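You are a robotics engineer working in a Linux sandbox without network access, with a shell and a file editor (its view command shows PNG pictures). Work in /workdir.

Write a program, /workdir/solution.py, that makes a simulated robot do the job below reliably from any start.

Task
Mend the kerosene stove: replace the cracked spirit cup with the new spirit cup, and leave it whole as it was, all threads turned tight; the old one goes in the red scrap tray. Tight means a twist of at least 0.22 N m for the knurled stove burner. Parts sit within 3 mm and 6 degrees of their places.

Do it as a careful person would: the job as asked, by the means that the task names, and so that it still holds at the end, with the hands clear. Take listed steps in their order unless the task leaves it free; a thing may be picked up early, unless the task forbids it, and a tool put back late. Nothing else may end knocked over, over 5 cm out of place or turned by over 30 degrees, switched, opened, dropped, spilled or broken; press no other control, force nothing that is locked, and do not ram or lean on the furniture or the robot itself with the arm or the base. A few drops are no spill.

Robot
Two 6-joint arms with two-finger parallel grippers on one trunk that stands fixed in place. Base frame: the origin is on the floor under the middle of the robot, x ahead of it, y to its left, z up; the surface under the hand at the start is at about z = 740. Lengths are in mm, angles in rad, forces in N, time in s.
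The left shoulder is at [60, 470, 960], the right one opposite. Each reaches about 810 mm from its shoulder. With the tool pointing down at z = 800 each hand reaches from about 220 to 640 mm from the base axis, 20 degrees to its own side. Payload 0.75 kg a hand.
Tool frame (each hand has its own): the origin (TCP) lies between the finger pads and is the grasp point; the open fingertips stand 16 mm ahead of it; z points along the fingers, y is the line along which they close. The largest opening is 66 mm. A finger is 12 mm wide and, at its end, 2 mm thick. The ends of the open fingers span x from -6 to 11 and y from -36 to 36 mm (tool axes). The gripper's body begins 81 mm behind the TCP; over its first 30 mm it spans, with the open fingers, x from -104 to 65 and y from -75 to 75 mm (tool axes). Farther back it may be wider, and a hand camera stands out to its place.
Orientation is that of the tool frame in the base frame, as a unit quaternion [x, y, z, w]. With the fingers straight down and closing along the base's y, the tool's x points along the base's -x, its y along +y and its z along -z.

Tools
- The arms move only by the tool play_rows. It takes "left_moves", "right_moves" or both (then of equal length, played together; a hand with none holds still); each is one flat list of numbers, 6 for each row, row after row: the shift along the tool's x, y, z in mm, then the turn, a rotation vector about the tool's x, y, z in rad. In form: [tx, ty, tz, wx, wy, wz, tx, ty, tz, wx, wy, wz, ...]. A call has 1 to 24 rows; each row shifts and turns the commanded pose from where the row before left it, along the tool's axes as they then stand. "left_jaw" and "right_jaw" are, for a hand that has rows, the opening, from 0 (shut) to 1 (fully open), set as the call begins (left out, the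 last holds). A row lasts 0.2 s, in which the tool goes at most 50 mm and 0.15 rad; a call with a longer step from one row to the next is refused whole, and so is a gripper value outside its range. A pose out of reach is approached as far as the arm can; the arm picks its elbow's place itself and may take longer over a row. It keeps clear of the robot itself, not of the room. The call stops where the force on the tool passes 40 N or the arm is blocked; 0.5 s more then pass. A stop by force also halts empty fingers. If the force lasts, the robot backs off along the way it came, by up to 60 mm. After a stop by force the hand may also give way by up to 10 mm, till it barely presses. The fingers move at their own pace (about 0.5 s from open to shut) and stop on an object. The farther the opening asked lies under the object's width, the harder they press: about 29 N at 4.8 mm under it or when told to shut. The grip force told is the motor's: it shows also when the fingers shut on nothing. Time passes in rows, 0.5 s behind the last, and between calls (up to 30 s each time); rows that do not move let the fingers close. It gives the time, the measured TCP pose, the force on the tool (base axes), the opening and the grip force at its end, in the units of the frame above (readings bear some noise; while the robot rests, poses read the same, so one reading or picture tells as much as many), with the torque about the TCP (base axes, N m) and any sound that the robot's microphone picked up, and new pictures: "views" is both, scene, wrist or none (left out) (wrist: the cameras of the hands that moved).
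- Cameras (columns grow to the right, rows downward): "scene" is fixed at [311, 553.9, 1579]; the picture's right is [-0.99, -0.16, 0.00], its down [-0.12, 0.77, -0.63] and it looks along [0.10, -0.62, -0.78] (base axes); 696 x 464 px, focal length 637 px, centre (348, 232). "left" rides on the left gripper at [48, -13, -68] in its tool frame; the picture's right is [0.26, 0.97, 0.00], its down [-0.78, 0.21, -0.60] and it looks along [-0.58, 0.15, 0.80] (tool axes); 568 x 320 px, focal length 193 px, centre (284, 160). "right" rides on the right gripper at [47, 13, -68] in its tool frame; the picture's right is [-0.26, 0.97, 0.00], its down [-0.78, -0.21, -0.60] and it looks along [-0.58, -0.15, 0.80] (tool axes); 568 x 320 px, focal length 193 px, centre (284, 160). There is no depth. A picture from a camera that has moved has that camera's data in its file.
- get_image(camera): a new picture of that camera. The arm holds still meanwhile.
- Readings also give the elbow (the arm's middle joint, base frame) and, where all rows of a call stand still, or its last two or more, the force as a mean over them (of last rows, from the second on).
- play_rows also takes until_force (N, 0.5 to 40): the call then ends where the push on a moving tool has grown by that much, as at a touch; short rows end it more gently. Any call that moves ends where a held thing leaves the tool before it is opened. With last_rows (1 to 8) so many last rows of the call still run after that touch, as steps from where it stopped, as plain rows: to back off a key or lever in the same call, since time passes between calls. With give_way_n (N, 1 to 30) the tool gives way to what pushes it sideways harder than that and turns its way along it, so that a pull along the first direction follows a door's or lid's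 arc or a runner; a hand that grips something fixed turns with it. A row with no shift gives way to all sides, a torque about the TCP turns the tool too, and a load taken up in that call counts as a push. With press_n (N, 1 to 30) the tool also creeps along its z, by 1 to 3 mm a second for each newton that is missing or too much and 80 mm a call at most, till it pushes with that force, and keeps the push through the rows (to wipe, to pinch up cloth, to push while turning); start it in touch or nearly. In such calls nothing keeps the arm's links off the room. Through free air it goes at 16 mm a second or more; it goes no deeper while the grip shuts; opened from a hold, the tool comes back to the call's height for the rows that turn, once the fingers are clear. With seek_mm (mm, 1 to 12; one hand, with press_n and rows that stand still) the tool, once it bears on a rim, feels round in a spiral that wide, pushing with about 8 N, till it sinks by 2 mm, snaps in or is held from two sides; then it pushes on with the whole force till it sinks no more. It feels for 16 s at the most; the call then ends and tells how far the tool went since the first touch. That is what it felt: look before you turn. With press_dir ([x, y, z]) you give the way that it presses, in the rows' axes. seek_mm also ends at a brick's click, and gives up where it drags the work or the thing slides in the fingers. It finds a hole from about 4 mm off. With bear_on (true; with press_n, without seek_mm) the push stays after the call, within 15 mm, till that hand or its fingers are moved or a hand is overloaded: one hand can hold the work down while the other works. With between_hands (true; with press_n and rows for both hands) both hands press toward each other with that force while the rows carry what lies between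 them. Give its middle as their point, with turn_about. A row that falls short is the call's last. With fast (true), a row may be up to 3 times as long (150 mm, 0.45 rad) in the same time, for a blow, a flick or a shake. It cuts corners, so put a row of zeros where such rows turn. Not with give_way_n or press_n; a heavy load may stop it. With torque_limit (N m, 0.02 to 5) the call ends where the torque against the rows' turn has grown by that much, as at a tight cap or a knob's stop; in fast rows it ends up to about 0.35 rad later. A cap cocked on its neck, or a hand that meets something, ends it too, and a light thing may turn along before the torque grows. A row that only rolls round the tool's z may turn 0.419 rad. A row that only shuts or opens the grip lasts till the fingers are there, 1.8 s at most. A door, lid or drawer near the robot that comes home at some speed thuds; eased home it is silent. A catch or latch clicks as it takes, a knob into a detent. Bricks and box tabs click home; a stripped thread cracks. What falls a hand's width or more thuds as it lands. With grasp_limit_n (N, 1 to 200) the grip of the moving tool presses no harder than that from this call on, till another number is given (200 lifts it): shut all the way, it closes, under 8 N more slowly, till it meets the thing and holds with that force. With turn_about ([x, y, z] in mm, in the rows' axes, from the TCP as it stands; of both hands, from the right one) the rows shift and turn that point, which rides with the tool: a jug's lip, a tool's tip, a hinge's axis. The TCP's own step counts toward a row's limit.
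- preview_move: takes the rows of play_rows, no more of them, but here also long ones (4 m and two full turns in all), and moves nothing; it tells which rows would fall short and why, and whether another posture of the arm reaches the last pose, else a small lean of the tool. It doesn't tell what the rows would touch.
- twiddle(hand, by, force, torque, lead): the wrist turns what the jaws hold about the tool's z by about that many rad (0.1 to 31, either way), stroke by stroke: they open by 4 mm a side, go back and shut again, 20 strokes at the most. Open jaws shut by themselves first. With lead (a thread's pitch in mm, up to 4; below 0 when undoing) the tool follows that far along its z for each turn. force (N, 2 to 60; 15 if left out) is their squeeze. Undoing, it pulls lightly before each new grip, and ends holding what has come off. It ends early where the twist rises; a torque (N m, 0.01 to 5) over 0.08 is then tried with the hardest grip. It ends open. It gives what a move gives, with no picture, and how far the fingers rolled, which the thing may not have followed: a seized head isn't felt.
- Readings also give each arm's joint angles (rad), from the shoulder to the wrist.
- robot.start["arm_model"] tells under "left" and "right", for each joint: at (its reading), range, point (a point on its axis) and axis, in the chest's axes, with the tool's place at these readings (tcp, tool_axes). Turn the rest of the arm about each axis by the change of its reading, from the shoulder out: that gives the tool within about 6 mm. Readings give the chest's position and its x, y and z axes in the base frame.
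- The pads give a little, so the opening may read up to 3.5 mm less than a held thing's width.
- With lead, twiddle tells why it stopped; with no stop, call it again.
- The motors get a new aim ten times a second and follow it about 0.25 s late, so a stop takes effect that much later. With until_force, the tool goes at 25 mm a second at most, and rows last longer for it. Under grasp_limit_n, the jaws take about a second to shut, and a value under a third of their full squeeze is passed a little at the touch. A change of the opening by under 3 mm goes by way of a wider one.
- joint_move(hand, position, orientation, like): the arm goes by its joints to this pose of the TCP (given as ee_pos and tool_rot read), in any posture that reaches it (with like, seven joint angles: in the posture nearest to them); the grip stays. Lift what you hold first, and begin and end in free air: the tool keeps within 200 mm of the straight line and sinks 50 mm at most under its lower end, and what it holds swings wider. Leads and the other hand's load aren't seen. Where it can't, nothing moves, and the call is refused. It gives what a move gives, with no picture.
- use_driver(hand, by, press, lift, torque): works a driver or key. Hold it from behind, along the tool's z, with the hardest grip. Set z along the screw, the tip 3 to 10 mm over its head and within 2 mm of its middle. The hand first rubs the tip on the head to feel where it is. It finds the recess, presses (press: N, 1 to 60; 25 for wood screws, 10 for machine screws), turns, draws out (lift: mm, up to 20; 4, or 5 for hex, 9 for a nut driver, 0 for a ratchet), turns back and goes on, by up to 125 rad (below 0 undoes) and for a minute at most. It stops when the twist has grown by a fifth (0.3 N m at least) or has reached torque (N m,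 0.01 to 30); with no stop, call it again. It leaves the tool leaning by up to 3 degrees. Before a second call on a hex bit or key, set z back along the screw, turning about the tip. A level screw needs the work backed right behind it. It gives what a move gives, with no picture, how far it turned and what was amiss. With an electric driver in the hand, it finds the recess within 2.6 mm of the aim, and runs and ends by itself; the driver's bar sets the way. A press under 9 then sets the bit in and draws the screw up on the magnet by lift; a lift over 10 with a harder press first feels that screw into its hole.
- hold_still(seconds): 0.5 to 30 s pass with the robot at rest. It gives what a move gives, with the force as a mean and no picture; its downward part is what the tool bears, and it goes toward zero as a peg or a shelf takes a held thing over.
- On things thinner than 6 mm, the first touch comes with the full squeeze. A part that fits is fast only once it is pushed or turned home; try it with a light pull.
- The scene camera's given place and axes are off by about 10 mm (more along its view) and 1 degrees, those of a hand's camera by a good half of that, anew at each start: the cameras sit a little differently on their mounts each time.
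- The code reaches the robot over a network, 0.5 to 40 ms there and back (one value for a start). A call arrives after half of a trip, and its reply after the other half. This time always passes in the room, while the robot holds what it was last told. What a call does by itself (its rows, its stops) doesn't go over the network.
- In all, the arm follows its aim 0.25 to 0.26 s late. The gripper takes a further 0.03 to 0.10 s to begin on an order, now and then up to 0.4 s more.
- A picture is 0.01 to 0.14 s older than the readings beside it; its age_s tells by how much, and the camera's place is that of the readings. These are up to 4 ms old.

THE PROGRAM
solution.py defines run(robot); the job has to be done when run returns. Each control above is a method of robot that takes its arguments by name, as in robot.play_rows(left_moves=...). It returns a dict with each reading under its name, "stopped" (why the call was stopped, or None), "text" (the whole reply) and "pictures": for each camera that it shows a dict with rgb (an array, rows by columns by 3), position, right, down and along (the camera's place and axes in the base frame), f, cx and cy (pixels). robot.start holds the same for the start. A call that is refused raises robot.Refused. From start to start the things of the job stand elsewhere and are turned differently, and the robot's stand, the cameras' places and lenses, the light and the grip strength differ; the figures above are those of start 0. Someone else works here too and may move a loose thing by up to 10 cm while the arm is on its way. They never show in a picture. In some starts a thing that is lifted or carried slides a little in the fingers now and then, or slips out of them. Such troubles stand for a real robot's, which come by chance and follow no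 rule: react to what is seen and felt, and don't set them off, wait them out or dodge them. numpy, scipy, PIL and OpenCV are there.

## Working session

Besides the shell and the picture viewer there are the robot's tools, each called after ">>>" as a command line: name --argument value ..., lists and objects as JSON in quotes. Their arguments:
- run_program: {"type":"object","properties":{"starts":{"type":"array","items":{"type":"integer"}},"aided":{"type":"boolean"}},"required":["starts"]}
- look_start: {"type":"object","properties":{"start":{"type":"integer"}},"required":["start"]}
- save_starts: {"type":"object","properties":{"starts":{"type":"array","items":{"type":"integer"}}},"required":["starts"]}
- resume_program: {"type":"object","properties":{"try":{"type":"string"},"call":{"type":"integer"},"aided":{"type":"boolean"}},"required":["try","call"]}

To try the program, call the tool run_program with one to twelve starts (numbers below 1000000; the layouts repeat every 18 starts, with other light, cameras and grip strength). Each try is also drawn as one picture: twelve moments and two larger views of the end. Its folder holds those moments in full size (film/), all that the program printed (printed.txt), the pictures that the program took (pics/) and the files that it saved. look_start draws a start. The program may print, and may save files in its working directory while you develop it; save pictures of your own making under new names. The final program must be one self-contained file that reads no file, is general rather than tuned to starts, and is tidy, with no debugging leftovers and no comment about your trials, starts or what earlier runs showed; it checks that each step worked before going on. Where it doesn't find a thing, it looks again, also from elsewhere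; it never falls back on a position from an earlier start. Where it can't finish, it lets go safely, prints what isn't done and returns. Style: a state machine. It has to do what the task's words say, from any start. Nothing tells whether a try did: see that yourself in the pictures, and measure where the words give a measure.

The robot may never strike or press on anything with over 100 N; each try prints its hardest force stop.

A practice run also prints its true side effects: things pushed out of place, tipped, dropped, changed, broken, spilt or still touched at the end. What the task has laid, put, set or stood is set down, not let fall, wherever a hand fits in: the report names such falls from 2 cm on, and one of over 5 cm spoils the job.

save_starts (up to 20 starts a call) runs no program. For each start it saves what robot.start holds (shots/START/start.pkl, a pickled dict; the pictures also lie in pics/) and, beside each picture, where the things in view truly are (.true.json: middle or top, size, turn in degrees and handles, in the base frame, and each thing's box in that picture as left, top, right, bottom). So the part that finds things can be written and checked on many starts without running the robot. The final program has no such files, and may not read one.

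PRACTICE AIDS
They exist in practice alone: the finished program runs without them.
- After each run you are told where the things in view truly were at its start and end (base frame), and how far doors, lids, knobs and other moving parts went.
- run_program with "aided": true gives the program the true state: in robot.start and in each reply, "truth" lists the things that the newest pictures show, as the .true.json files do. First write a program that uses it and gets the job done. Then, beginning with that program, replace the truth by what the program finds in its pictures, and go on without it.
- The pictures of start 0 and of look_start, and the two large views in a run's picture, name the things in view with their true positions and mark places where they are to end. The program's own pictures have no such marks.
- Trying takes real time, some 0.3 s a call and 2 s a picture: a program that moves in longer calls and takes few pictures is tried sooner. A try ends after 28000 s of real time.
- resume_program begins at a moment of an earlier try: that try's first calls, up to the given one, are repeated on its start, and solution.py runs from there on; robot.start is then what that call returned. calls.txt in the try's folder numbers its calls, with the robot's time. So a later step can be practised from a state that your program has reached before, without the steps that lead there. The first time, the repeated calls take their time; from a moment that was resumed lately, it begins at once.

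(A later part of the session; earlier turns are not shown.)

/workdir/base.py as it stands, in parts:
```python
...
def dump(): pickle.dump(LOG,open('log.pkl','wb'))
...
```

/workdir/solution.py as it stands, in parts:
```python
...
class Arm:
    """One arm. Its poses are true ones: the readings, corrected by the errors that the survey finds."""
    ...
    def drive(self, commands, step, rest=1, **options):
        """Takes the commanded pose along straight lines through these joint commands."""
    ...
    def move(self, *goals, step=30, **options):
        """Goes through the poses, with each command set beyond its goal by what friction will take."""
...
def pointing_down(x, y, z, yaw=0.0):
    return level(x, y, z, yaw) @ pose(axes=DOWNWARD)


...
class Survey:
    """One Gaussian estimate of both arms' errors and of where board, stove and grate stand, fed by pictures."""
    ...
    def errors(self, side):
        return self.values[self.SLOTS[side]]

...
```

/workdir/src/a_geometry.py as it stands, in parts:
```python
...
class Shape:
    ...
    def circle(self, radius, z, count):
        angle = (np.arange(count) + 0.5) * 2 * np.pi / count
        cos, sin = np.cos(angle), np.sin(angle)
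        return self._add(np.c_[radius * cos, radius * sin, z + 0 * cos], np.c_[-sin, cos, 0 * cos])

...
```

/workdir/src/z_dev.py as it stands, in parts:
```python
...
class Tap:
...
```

```bash
cd /workdir; cat >> src/z_dev.py <<'E'
import builtins
def print(*a):
    if os.path.exists('.link'):
        with open('dbg.txt','a') as f: builtins.print(*a,file=f)
    else: builtins.print(*a)
E
cat > e4.py <<'E'
def run(robot):
    robot=Tap(robot)
    try:
        S=Survey(); L=Arm(robot,'left',S.errors('left')); R=Arm(robot,'right',S.errors('right'))
        R.move(pointing_down(260,-420,1080))
        L.move(pointing_down(404,130,980)); out={}
        def series(name,steps,**kw):
            c0=L.command.copy(); o=[]
            for d in steps:
                L.drive([L.command+np.array(d)/1000],**kw); o.append(np.r_[L.command-c0,L.angles-c0]*1000)
            out[name]=np.array(o)
        series('wrist',[[0,0,0,1.5,1.5,1.5]]*16+[[0,0,0,-1.5,-1.5,-1.5]]*16,step=6)
        series('big',[[1.5,2,2,0,0,0]]*18+[[-1.5,-2,-2,0,0,0]]*18,step=6)
        series('slow',[[0,0,0,6,6,0],[0,0,0,6,6,0],[0,0,0,-6,-6,0],[0,0,0,-6,-6,0]]*6,step=.3)
        series('quick',[[0,0,0,6,6,0],[0,0,0,6,6,0],[0,0,0,-6,-6,0],[0,0,0,-6,-6,0]]*6,step=6)
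        pickle.dump(out,open('out.pkl','wb'))
    except Exception: print(traceback.format_exc())
    finally: pickle.dump(robot.log,open('log.pkl','wb'))
E
cat src/*.py e4.py > solution.py
```

```text
(no output)
```

>>> run_program --starts '[0]' --aided true

```text
start 0: the program ran to its end; ended at 137 s after 118 calls; force stops 0; side effects: none; picture: runs/006_start0/film.png
truly, at the start (base frame, mm): new spirit cup middle [343.0, -71.0, 756.0], turned -125.0 degrees; steel wind collar middle [404.0, 130.0, 880.0], turned -90.0 degrees; perforated outer cap middle [404.0, 130.0, 886.0], turned -90.0 degrees; black pan grate middle [404.0, 130.0, 915.0], turned -90.0 degrees; knurled stove burner middle [404.0, 130.0, 859.0], turned -90.0 degrees; cracked spirit cup middle [404.0, 130.0, 840.0], turned -90.0 degrees; kero scrap top [444.0, -60.0, 753.0], turned -90.0 degrees; red scrap tray middle [444.0, -60.0, 763.0], turned -90.0 degrees; brass stove tank middle [409.0, 118.0, 833.0], turned -90.0 degrees; kerosene stove board middle [379.0, 130.0, 750.0], turned -90.0 degrees; kerosene stove leaflet middle [699.0, 23.0, 873.0], turned -100.0 degrees
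truly, at the end (base frame, mm): new spirit cup middle [343.0, -71.0, 756.0], turned -125.0 degrees; steel wind collar middle [404.0, 130.0, 880.0], turned -90.0 degrees; perforated outer cap middle [404.0, 130.0, 886.0], turned -90.0 degrees; black pan grate middle [404.0, 130.0, 915.0], turned -90.0 degrees; knurled stove burner middle [404.0, 130.0, 859.0], turned -90.0 degrees; cracked spirit cup middle [404.0, 130.0, 840.0], turned -90.0 degrees; kero scrap top [444.0, -60.0, 753.0], turned -90.0 degrees; brass stove tank middle [409.0, 118.0, 833.0], turned -90.0 degrees; kerosene stove board middle [379.0, 130.0, 750.0], turned -90.0 degrees; red scrap tray middle [444.0, -60.0, 763.0], turned -90.0 degrees; kerosene stove leaflet middle [699.0, 23.0, 873.0], turned -100.0 degrees; teal pack towel middle [415.0, -612.0, 761.0], its own corners [[511.0, -531.0, 741.0], [486.0, -605.0, 741.0], [375.0, -714.0, 758.0], [432.0, -541.0, 747.0]], 22% lying open
```

```bash
cd /workdir; python3 -c "
import pickle,numpy as np,cv2
o=pickle.load(open('runs/006_start0/out.pkl','rb'))
img=np.full((800,1500,3),255,np.uint8)
for r,(k,a) in enumerate(o.items()):
    for j in range(6):
        x=(j*250+10+np.arange(len(a))*230/len(a)).astype(int); sc=4 if k=='big' else 6; m=(a[:,6+j]-a[:,j]).mean()
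        for v,c in ((a[:,j],(160,160,160)),(a[:,6+j]-m,(0,0,255))):
            p=np.c_[x,(r*200+165-sc*v)].astype(np.int32); cv2.polylines(img,[p],False,c)
            for q in p: cv2.circle(img,tuple(map(int,q)),2,c,-1)
        cv2.putText(img,f'{k} j{j+1}',(j*250,r*200+15),0,.5,(0,0,0))
cv2.imwrite('v/a.png',img)
"
```

```text
(no output)
```

View /workdir/v/a.png

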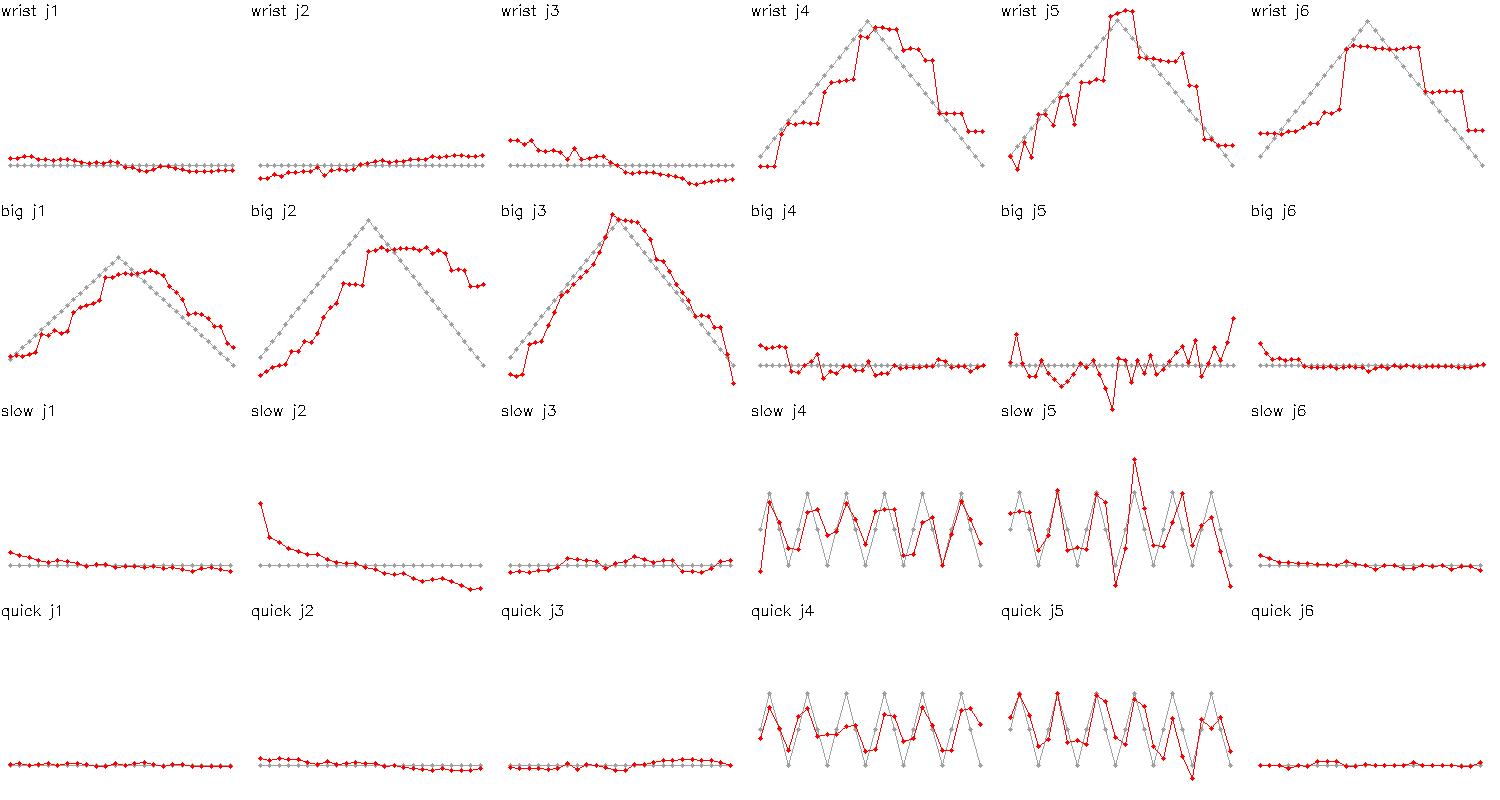

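```bash
cd /workdir && ls && ls src runs && cat src/a_geometry.py src/b_models.py
```

```text
Cs.pkl
base.py
cal.pkl
cal2.pkl
cal3.pkl
e1.py
e2.py
e3.py
e4.py
kin.py
mont.py
pics
runs
shots
solution.py
src
start0
t1.py
t2.py
t3.py
t4.py
t5.py
t6.py
t7.py
t8.py
t9.py
v
vis0.py
vis1.py
runs:
002_start0
003_start0
003_start1
003_start2
003_start8
004_start0
004_start1
004_start2
005_start0
005_start2
006_start0

src:
a_geometry.py
b_models.py
c_vision.py
d_arm.py
e_survey.py
z_dev.py
import itertools

import cv2
import numpy as np
from scipy.spatial.transform import Rotation

DEG = np.pi / 180
BOARD_Z = 749.0
UP = np.array([0.0, 0.0, 1.0])
DOWNWARD = np.diag([-1.0, 1.0, -1.0])


# ---------------------------------------------------------------- poses

def turn(vector):
    return cv2.Rodrigues(np.array(vector, float))[0]


def turn_vector(matrix):
    return Rotation.from_matrix(matrix).as_rotvec()


def pose(position=(0, 0, 0), axes=np.eye(3)):
    matrix = np.eye(4)
    matrix[:3, :3], matrix[:3, 3] = axes, position
    return matrix


def level(x, y, z, yaw=0.0):
    return pose((x, y, z), turn(UP * yaw))


def inverse(frame):
    return pose(-frame[:3, 3] @ frame[:3, :3], frame[:3, :3].T)


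def carry(frame, points):
    return np.asarray(points, float) @ frame[:3, :3].T + frame[:3, 3]


def nudged(frame, step):
    """The frame shifted by step[:3] and turned about its own origin by step[3:]."""
    return pose(frame[:3, 3] + step[:3], turn(step[3:]) @ frame[:3, :3])


def raised(frame, height):
    return pose(frame[:3, 3] + UP * height, frame[:3, :3])


def at_height(frame, z):
    return raised(frame, z - frame[2, 3])


def gap(goal, frame):
    """The step that nudges frame onto goal."""
    return np.r_[goal[:3, 3] - frame[:3, 3], turn_vector(goal[:3, :3] @ frame[:3, :3].T)]


def yaw_of(frame):
    return np.arctan2(-frame[0, 1], frame[1, 1])


def lean_of(frame):
    return np.arccos(np.clip(frame[2, 2], -1, 1))


def wrapped(angle, period=2 * np.pi):
    return (angle + period / 2) % period - period / 2


def size(vector):
    return float(np.linalg.norm(vector))


def span(reach, step):
    count = int(round(reach / step))
    return np.arange(-count, count + 1) * float(step)


def lattice(xs, ys, zs=(0.0,)):
    return np.stack(np.meshgrid(xs, ys, zs, indexing="ij"), -1).reshape(-1, 3)


# ---------------------------------------------------------------- shapes

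class Shape:
    """A rigid body of turned profiles and boxes, with the edges that a camera sees on it."""

    def __init__(self):
        self.cones, self.flanks, self.boxes = [], [], []
        self.points, self.tangents = np.zeros((0, 3)), np.zeros((0, 3))

    def _add(self, points, tangents):
        self.points = np.vstack([self.points, points])
        self.tangents = np.vstack([self.tangents, np.broadcast_to(tangents, points.shape)])
        return self

    def line(self, start, end, count):
        way = np.subtract(end, start)
        return self._add(start + np.outer((np.arange(count) + 0.5) / count, way), way / size(way))

    def loop(self, corners, spacing):
        for start, end in zip(corners, np.roll(corners, -1, axis=0)):
            self.line(start, end, int(size(end - start) / spacing))
        return self

    def circle(self, radius, z, count):
        angle = (np.arange(count) + 0.5) * 2 * np.pi / count
        cos, sin = np.cos(angle), np.sin(angle)
        return self._add(np.c_[radius * cos, radius * sin, z + 0 * cos], np.c_[-sin, cos, 0 * cos])

    def turned(self, profile, rims=(), flanks=(), count=48):
        """A profile of (radius, z) pairs; rims and flanks name its corners and sides that show."""
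        sides = [(*a, *b) for a, b in zip(profile, profile[1:])]
        self.cones += sides
        self.flanks += [sides[i] for i in flanks]
        for i in rims:
            self.circle(*profile[i], count)
        return self

    def box(self, low, high, yaw=0.0, counts=(0, 0, 0)):
        limits, axes = np.array([low, high], float), turn(UP * yaw)
        self.boxes.append((limits, axes))
        for axis, i, j in itertools.product(np.flatnonzero(counts), (0, 1), (0, 1)):
            ends = limits.copy()
            ends[:, axis - 1], ends[:, axis - 2] = limits[i, axis - 1], limits[j, axis - 2]
            self.line(*(ends @ axes.T), counts[axis])
        return self

    def edges(self, eye):
        """Points and tangents of the fixed edges and of the outlines as seen from eye."""
        points, tangents = [self.points], [self.tangents]
        for r0, z0, r1, z1 in self.flanks:
            cos = (r0 + (eye[2] - z0) * (r1 - r0) / (z1 - z0)) / (size(eye[:2]) + 1e-6)
            for sign in (-1, 1) if abs(cos) < 0.9 else ():
                axes = turn(UP * (np.arctan2(eye[1], eye[0]) + sign * np.arccos(cos)))
                outline = Shape().line(axes @ (r0, 0, z0), axes @ (r1, 0, z1), max(2, int(abs(z1 - z0) / 2.5)))
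                points.append(outline.points)
                tangents.append(outline.tangents)
        return np.vstack(points), np.vstack(tangents)

    def hides(self, eye, points):
        """Which of the points lie behind this body as seen from eye."""
        rays = points - eye + 1e-9
        far = np.linalg.norm(rays, axis=1)
        rays, far = rays / far[:, None], far - 0.7
        hidden = np.zeros(len(points), bool)
        for r0, z0, r1, z1 in self.cones:
            if z0 == z1:
                t = (z0 - eye[2]) / rays[:, 2]
                radius = np.linalg.norm(eye[:2] + t[:, None] * rays[:, :2], axis=1)
                hidden |= (t > 0) & (t < far) & ((radius - r0) * (radius - r1) < 0)
                continue
            slope = (r1 - r0) / (z1 - z0)
            radius = r0 + slope * (eye[2] - z0)
            a = rays[:, 0] ** 2 + rays[:, 1] ** 2 - (slope * rays[:, 2]) ** 2
            b = rays[:, :2] @ eye[:2] - radius * slope * rays[:, 2]
            square = b * b - a * (eye[:2] @ eye[:2] - radius ** 2)
            for sign in (-1, 1):
                t = (sign * np.sqrt(np.maximum(square, 0)) - b) / (a + 1e-12)
                z = eye[2] + t * rays[:, 2]
                hidden |= (square > 1e-3) & (t > 0) & (t < far) & ((z - z0) * (z - z1) < 0)
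        for limits, axes in self.boxes:
            t = (limits + [[0.03], [-0.03]] - eye @ axes)[:, None] / (rays @ axes)
            enter, leave = t.min(0).max(1), t.max(0).min(1)
            hidden |= (enter < leave) & (enter > 0) & (enter < far)
        return hidden


BOARD_HALF = np.array([150.0, 380.0])
CORNERS = np.array([[-1, -1, 1], [1, -1, 1], [1, 1, 1], [-1, 1, 1]], float)
BOARD = Shape().loop(CORNERS * [*BOARD_HALF, 0], 14)


def tank_shape():
    shape = Shape().turned([(63.2, 5), (63.2, 47.3), (50, 56), (30, 63), (8, 66), (8, 84), (0, 84)], rims=[1], count=60)
    for leg in range(3):
        shape.box((69.4, -2.9, 150), (75, 2.9, 168.5), leg * 120 * DEG, (2, 2, 3))
        shape.box((70, -2.1, 45), (74.2, 2.1, 150), leg * 120 * DEG, (0, 0, 10))
    return shape


def grate_shape():
    shape = Shape().turned([(60.1, 0.5), (68.4, 0.5), (68.4, 4), (60.1, 4), (60.1, 0.5)], rims=range(4), count=72)
    shape.turned([(0, 4), (12.1, 4), (12.1, 17.3), (0, 17.3)], rims=[2], count=18)
    for fin in range(6):
        shape.box((12, -2.05, 4), (65.2, 2.05, 17.3), (30 + 60 * fin) * DEG, (8, 1, 2))
    return shape


def finger_points(width, side):
    """Tip corners of one finger, and the ways in which its edges run back from them (tool frame)."""
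    points = np.array([[8.4, 0, 16], [-1.4, -0.1, 16], [8.4, 1.7, 16]]) + [0, width / 2, 0]
    return np.vstack([points, [[0.2, 0.44, -1], [-0.357, 0.1, -1]]]) * [1, side, 1]


def finger_shape(width):
    shape = Shape()
    for side in (-1, 1):
        near, far, outer, outer_way, far_way = finger_points(width, side)
        for start, end, count in ((outer + 28 * outer_way, outer + 2 * outer_way, 14),
                                  (0.85 * near + 0.15 * far, 0.15 * near + 0.85 * far, 10),
                                  (far + 2 * far_way, far + 40 * far_way, 18)):
            shape.line(*(start, end)[::side], count)
    return shape


def finger_hulls(width):
    """Convex pieces that cover the fingers (tool frame)."""
    blade = [(8.4, 0, 16), (-1.4, 0, 16), (8.4, 1.7, 16), (18.5, 0, -34), (18.5, 24, -34), (-14, 0, -50), (-14, 24, -50)]
    root = [(x, y, z) for x, z in ((17, -28), (24, -37), (28, -45), (29, -55), (25, -70), (-17, -70), (-9, -28))
            for y in (0, 25)]
    return [(np.array(piece) + [0, width / 2, 0]) * [1, side, 1] for piece in (blade, root) for side in (-1, 1)]


TANK, GRATE = tank_shape(), grate_shape()
RING = Shape().circle(68.4, 3, 60).circle(-60.1, 3, 60)
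DARK, WOOD, RED = np.full(3, -0.58), np.array([0.8, 0, -0.8]), np.array([0.5, -0.9, 0.2])
```

```bash
cd /workdir && cat src/c_vision.py src/d_arm.py
```

```text
# ---------------------------------------------------------------- pictures

class Picture:
    """One picture of a hand camera. Bodies are (shape, pose in the camera's frame) pairs."""

    def __init__(self, data):
        self.rgb = cv2.GaussianBlur(np.asarray(data["rgb"], np.float32), (0, 0), 0.7)
        self.rgb *= 190 / max(np.percentile(self.rgb[..., 0], 80), 20)
        self.focal, self.centre = data["f"], np.array([data["cx"], data["cy"]]) - 0.5
        self.clear = np.zeros(self.rgb.shape[:2], np.uint8)
        self.clear[4:-4, 4:-4] = 1
        self.camera = np.eye(4)
        self._slopes = {}

    def project(self, points):
        return self.centre + self.focal * points[..., :2] / np.maximum(points[..., 2:], 1.0)

    def cell(self, pixels):
        rows, columns = self.clear.shape
        return (np.clip(pixels[..., 1] + 0.5, 0, rows - 1).astype(int),
                np.clip(pixels[..., 0] + 0.5, 0, columns - 1).astype(int))

    def blank(self, points, margin):
        """Leaves the convex hull of these points out of all later searches."""
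        hull = cv2.convexHull(self.project(points).round().astype(np.int32))
        cv2.fillConvexPoly(self.clear, hull, 0)
        cv2.polylines(self.clear, [hull], True, 0, 2 * margin)

    def outline(self, bodies, screens=(), cropped=True):
        """The bodies' visible edges: body number, own coordinates, pixel and normal of each point."""
        found = []
        for number, (shape, frame) in enumerate(bodies):
            own, tangents = shape.edges(inverse(frame)[:3, 3])
            found.append((np.full(len(own), number), own, carry(frame, own), carry(frame, own + 0.1 * tangents)))
        owner, own, points, ahead = (np.concatenate(column) for column in zip(*found))
        pixels = self.project(points)
        along = self.project(ahead) - pixels
        length = np.linalg.norm(along, axis=1) + 1e-9
        keep = (points[:, 2] > 20) & (length * points[:, 2] > 0.02 * self.focal)
        if cropped:
            keep &= self.clear[self.cell(pixels)] > 0
        for shape, frame in [*bodies, *screens]:
            back = inverse(frame)
            keep[keep] = ~shape.hides(back[:3, 3], carry(back, points[keep]))
        return owner[keep], own[keep], pixels[keep], (along[:, ::-1] * [1, -1] / length[:, None])[keep]

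    def strength(self, pixels, normals, blur, tint=None):
        """From 0 to 1, how clearly an edge runs through each pixel; with tint, one along which that colour rises."""
        if blur not in self._slopes:
            smooth = cv2.GaussianBlur(self.rgb, (0, 0), blur) * (np.hypot(blur, 1.2) / 8)
            self._slopes[blur] = cv2.Sobel(smooth, -1, 1, 0), cv2.Sobel(smooth, -1, 0, 1)
        cell = self.cell(pixels)
        right, down = (slope[cell] for slope in self._slopes[blur])
        across = right * normals[..., :1] + down * normals[..., 1:]
        along = right * normals[..., 1:] - down * normals[..., :1]
        if tint is None:
            across, along = np.linalg.norm(across, axis=-1), np.linalg.norm(along, axis=-1)
        else:
            across, along = across @ tint, np.abs(along @ tint)
        excess = np.maximum(across - 2 * along, 0)
        return excess / (excess + 5) * self.clear[cell]

    def search(self, shape, frames, shifts, blur, tint=None, screens=(), least=0.6):
        """The best score and pose among the frames, each tried at all the shifts (both in the camera's parent frame)."""
        view, best = inverse(self.camera), (-1.0, frames[0])
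        for frame in frames:
            _, own, _, normals = self.outline([(shape, view @ frame)], screens, cropped=False)
            points = carry(view @ frame, own).astype(np.float32)
            for chunk in np.array_split(shifts, 1 + len(shifts) * len(own) // 200000) if len(own) else ():
                pixels = self.project(points + (chunk @ view[:3, :3].T).astype(np.float32)[:, None])
                shown = np.maximum(self.clear[self.cell(pixels)].sum(1), least * len(own))
                scores = self.strength(pixels, normals, blur, tint).sum(1) / shown
                if scores.max() > best[0]:
                    best = scores.max(), pose(chunk[scores.argmax()]) @ frame
        return best

    def match(self, pixels, normals, reach):
        """How far along each normal the nearest clear edge lies, and whether there is one."""
        offsets = span(reach + 1, 0.5)
        lines = pixels[:, None] + offsets[:, None] * normals[:, None]
        beside = (normals[:, ::-1] * [-1, 1])[:, None]
        left, middle, right = (cv2.remap(self.rgb, (lines + k * beside).astype(np.float32), None, cv2.INTER_CUBIC,
                                         borderMode=cv2.BORDER_REPLICATE) for k in (-1, 0, 1))
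        profile = (left + middle + right) / 3
        across = np.linalg.norm(profile[:, 2:] - profile[:, :-2], axis=2)
        along = np.linalg.norm(right - left, axis=2)[:, 2:-2] / 2
        before, peak, after, offsets = across[:, :-2], across[:, 1:-1], across[:, 2:], offsets[2:-2]
        is_edge = (peak >= before) & (peak > after) & (peak > 4) & (along < 0.45 * peak)
        merit = is_edge * np.minimum(peak, 40) * np.exp(-(offsets / (0.8 * reach)) ** 2)
        best = np.arange(len(pixels)), merit.argmax(1)
        shift = 0.25 * (before - after)[best] / ((before - 2 * peak + after)[best] - 1e-6)
        return offsets[best[1]] + np.clip(shift, -0.5, 0.5), merit[best] > 0

    def fit(self, scene, start, mean, information, reaches, screens=()):
        """Moves the parameters of scene(parameters) till its edges lie on the picture's, under a Gaussian prior.

        Gives the parameters, their information matrix, and per body the numbers of matched and of visible points.
        """
        values, posterior = np.array(start, float), information
        for reach in reaches:
            bodies = scene(values)
            owner, own, pixels, normals = self.outline(bodies, screens)
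            if len(own) < 8:
                return values, information, np.zeros((len(bodies), 2))
            offsets, found = self.match(pixels, normals, reach)
            jacobian = np.zeros((len(own), len(values)))
            for i, step in enumerate(np.eye(len(values)) * 1e-4):
                frames = np.array([frame for _, frame in scene(values + step)])[owner]
                moved = self.project(np.einsum("nij,nj->ni", frames[:, :3, :3], own) + frames[:, :3, 3])
                jacobian[:, i] = ((moved - pixels) * normals).sum(1) / 1e-4
            weights = found * solitude(pixels, normals) / (1 + (3 * offsets / reach) ** 2) / 0.7 ** 2
            posterior = information + jacobian.T @ (jacobian * weights[:, None])
            change = np.linalg.solve(posterior, jacobian.T @ (weights * offsets) + information @ (mean - values))
            values += change
        matched = found & (np.abs(offsets - jacobian @ change) < 1.0)
        return values, posterior, np.array([(matched[owner == i].sum(), (owner == i).sum()) for i in range(len(bodies))])


def solitude(pixels, normals):
    """A weight for each edge point: low where a second edge runs so close by that the two blur into one."""
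    apart = pixels[None] - pixels[:, None]
    across = np.abs(apart[..., 0] * normals[:, :1] + apart[..., 1] * normals[:, 1:])
    along = np.abs(apart[..., 0] * normals[:, 1:] - apart[..., 1] * normals[:, :1])
    crowded = (across > 0.6) & (across < 2.2) & (along < 4) & (np.abs(normals @ normals.T) > 0.97)
    return np.where(crowded.any(1), 0.25, 1.0)


# ---------------------------------------------------------------- arms

JOINTS = [0, 1, 3, 4, 5, 6]
WRIST_REACH = 594.0
LEFT_MOUNT = pose((47.7, -12.6, -67.5), turn(np.array([-31.15, -24.0, 72.4]) * DEG))
MOUNTS = {"left": LEFT_MOUNT, "right": np.diag([1, -1, 1, 1]) @ LEFT_MOUNT @ np.diag([-1, 1, 1, 1])}

# An arm's errors: joint zeros, a shift of the whole arm, the camera's mount, and the sag of shoulder and elbow.
ZEROS, SHIFT, MOUNT, SAG = slice(0, 6), slice(6, 9), slice(9, 15), slice(15, 17)
ERROR_SPREAD = np.r_[np.array([0.8, 0.5, 0.5, 3, 3, 3]) * DEG, [10] * 3, [6] * 3, [0.45 * DEG] * 3, [0.5 * DEG] * 2]

# Friction lets a joint rest anywhere within PLAY of its command plus a droop (rad).
PLAY = np.array([4.0, 10.5, 7.5, 2.2, 1.5, 5.3]) / 1000
DROOP = np.array([0.0, 11.0, -4.0, 0.0, 2.0, 2.0]) / 1000


class Trouble(Exception):
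    """A step did not work out."""


class Arm:
    """One arm. Its poses are true ones: the readings, corrected by the errors that the survey finds."""

    def __init__(self, robot, side, errors):
        self.robot, self.side, self.errors = robot, side, errors
        model = robot.start["arm_model"][side]
        chest = pose(robot.start["chest position"], np.transpose(robot.start["chest axes"]))
        left, _, right = np.linalg.svd(np.transpose(model["tool_axes"]))
        self.model_tool = chest @ pose(model["tcp"], left @ right)
        self.model_angles = np.array(model["at"])[JOINTS]
        self.limits = np.array(model["range"])[JOINTS]
        self.pivots = carry(chest, np.array(model["point"])[JOINTS])
        self.axes = np.array([chest[:3, :3] @ model["axis"][i] / size(model["axis"][i]) for i in JOINTS])
        self.shoulder = self.pivots[1]
        self.wrist = carry(inverse(self.model_tool), self.pivots[4])
        self.droop = DROOP.copy()
        self.read(robot.start)
        self.command = self.angles.copy()

    def forward(self, angles):
        """The tool's pose as it would be read at these angles, and its Jacobian."""
        frame, pivots, axes = np.eye(4), [], []
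        for pivot, axis, angle in zip(self.pivots, self.axes, angles - self.model_angles):
            pivots.append(carry(frame, pivot))
            axes.append(frame[:3, :3] @ axis)
            rotation = turn(axis * angle)
            frame = frame @ pose(pivot - rotation @ pivot, rotation)
        frame = frame @ self.model_tool
        return frame, np.hstack([np.cross(axes, frame[:3, 3] - pivots), axes]).T

    def true_pose(self, angles, errors):
        offsets = errors[ZEROS].copy()
        offsets[1:3] += errors[SAG] * np.sin([angles[1], angles[1] + angles[2]])
        return pose(errors[SHIFT]) @ self.forward(angles + offsets)[0]

    def mount(self, errors=None):
        return nudged(MOUNTS[self.side], (self.errors if errors is None else errors)[MOUNT])

    @property
    def tool(self):
        return self.true_pose(self.angles, self.errors)

    def slack(self, goal):
        """How much of the arm's reach is left at that pose."""
        return WRIST_REACH - size(carry(goal, self.wrist) - self.shoulder)

    def ceiling(self, goal):
        """The greatest height to which that pose can be raised."""
        wrist = carry(goal, self.wrist) - self.shoulder
        return goal[2, 3] - wrist[2] + np.sqrt(max(WRIST_REACH ** 2 - wrist[:2] @ wrist[:2], 0))

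    def drawn_in(self, goal):
        """The pose, shifted level toward the shoulder as far as the reach asks."""
        wrist = carry(goal, self.wrist) - self.shoulder
        allowed = np.sqrt((WRIST_REACH - 2) ** 2 - wrist[2] ** 2) / size(wrist[:2])
        return pose(wrist * [1, 1, 0] * min(allowed - 1, 0)) @ goal

    def solve(self, goal):
        """The joint readings at which the tool truly has that pose, with the elbow up and the wrist unflipped."""
        way = goal[:3, 3] - self.shoulder
        bearing = np.arctan2(way[1], way[0]) * self.axes[0][2]
        angles = np.array([bearing, 0.4, 1.5, 0, 1.24, wrapped(bearing - yaw_of(goal) * self.axes[0][2])])
        for _ in range(30):
            step = np.linalg.solve(self.forward(angles)[1], gap(goal, self.true_pose(angles, self.errors)))
            angles += step * min(1, 0.3 / (np.abs(step).max() + 1e-9))
            if size(step) < 1e-5:
                if np.all((angles > self.limits[:, 0] + 0.05) & (angles < self.limits[:, 1] - 0.05)):
                    return angles
                break
        raise Trouble(f"the {self.side} hand can't reach {goal[:3, 3].round()}")

    def read(self, reply):
        """Takes over a reply; joint angles and tool pose are merged, as each is rounded in its own way."""
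        self.reply = reply
        angles = np.array(reply[self.side + "_joint angles"])[JOINTS]
        told = pose(reply[self.side + "_ee_pos"], Rotation.from_quat(reply[self.side + "_tool_rot"]).as_matrix())
        frame, jacobian = self.forward(angles)
        weights = np.array([0.006] * 3 + [0.7] * 3)
        rows = np.vstack([jacobian * weights[:, None], np.eye(6)])
        self.angles = angles + np.linalg.lstsq(rows, np.r_[gap(told, frame) * weights, np.zeros(6)], rcond=None)[0]
        self.width = reply[self.side + "_gripper_width"]
        self.force = np.array(reply.get(self.side + "_mean force", reply[self.side + "_ft_force"]))

    def play(self, rows, jaw=None, **options):
        """Plays rows and tells whether all of them ran."""
        if jaw is not None:
            options[self.side + "_jaw"] = float(np.clip(jaw / 66, 0, 1))
        for first in range(0, len(rows), 24):
            options[self.side + "_moves"] = np.ravel(rows[first:first + 24]).astype(float).tolist()
            self.read(self.robot.play_rows(**options))
            if self.reply["stopped"] or any("out of reach" in key for key in self.reply):
                self.command, self.droop = self.angles.copy(), DROOP.copy()
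                return False
        return True

    def drive(self, commands, step, rest=1, **options):
        """Takes the commanded pose along straight lines through these joint commands."""
        rows, before, last_leg = [], self.angles, None
        for command in commands:
            start, end = self.forward(self.command)[0], self.forward(command)[0]
            path = [self.forward(self.command + t * (command - self.command))[0] for t in np.linspace(0, 1, 9)]
            swing = 8 * max(size(gap(a, b)[3:]) for a, b in zip(path, path[1:]))
            count = int(max(size(gap(end, start)[:3]) / step, swing / 0.13)) + 1
            frame = start
            for t in np.arange(1, count + 1) / count:
                ahead = self.forward(self.command + t * (command - self.command))[0]
                ahead[:3, 3] = (1 - t) * start[:3, 3] + t * end[:3, 3]
                rows.append(gap(inverse(frame) @ ahead, np.eye(4)))
                frame = ahead
            last_leg, self.command = command - self.command, command
        if not self.play(rows + [np.zeros(6)] * rest, **options):
            return False
        lag, moved = self.angles - self.command, self.angles - before if len(commands) == 1 else last_leg
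        trust = np.clip(np.abs(moved) / 0.002 - 0.5, 0, 1) if len(commands) == 1 else np.abs(moved) > 3 * PLAY
        self.droop = np.clip(self.droop + trust * (lag + np.sign(moved) * PLAY - self.droop), lag - PLAY, lag + PLAY)
        return True

    def move(self, *goals, step=30, **options):
        """Goes through the poses, with each command set beyond its goal by what friction will take."""
        commands, angles = [], self.angles
        for goal in goals:
            wanted = self.solve(goal)
            commands.append(wanted - self.droop + PLAY * np.clip((wanted - angles) / 0.002, -1, 1))
            angles = wanted
        return self.drive(commands, step, **options)

    def trim(self, goal, height_tolerance):
        """One correction. The wrist has the least friction, so it takes what is small and sideways."""
        error, jacobian = gap(goal, self.tool), self.forward(self.angles)[1]
        change = np.linalg.solve(jacobian, error)
        free = np.r_[np.abs(change[:3]) > [0.003, height_tolerance / 600, 0.004], True, True, True]
        weights = np.array([10, 10, 1, 60, 60, 60])[:, None]
        change[~free] = 0
        change[free] = np.linalg.lstsq(jacobian[:, free] * weights, error * weights[:, 0], rcond=None)[0]
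        free &= np.abs(change) > [0.0003, 0.0003, 0.0003, 0.0006, 0.0006, 0.004]
        lead = np.sign(change) * (self.command + self.droop - self.angles)
        return self.drive([self.command + free * (change + 0.8 * np.sign(change) * (PLAY - lead))], step=6)

    def settle(self, goal, tolerance=0.4, height_tolerance=1.5, tries=7):
        """Corrects till the tool rests at the goal, and tells whether it does."""
        for attempt in range(tries + 1):
            error = gap(goal, self.tool)
            if size(error[:2]) < tolerance and abs(error[2]) < height_tolerance and size(error[3:]) < 1.2 * DEG:
                return True
            if attempt == tries or not self.trim(goal, height_tolerance):
                return False

    def jaws(self, width, **options):
        self.play([np.zeros(6)] * 3, jaw=width, **options)

    def snapshot(self):
        return Picture(self.robot.get_image(camera=self.side)["pictures"][self.side])

    def blank_fingers(self, picture):
        for hull in finger_hulls(self.width):
            picture.blank(carry(inverse(self.mount()), hull), 3)

    def look(self):
        picture = self.snapshot()
        self.blank_fingers(picture)
        picture.camera = self.tool @ self.mount()
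        return picture


def pointing_down(x, y, z, yaw=0.0):
    return level(x, y, z, yaw) @ pose(axes=DOWNWARD)
```

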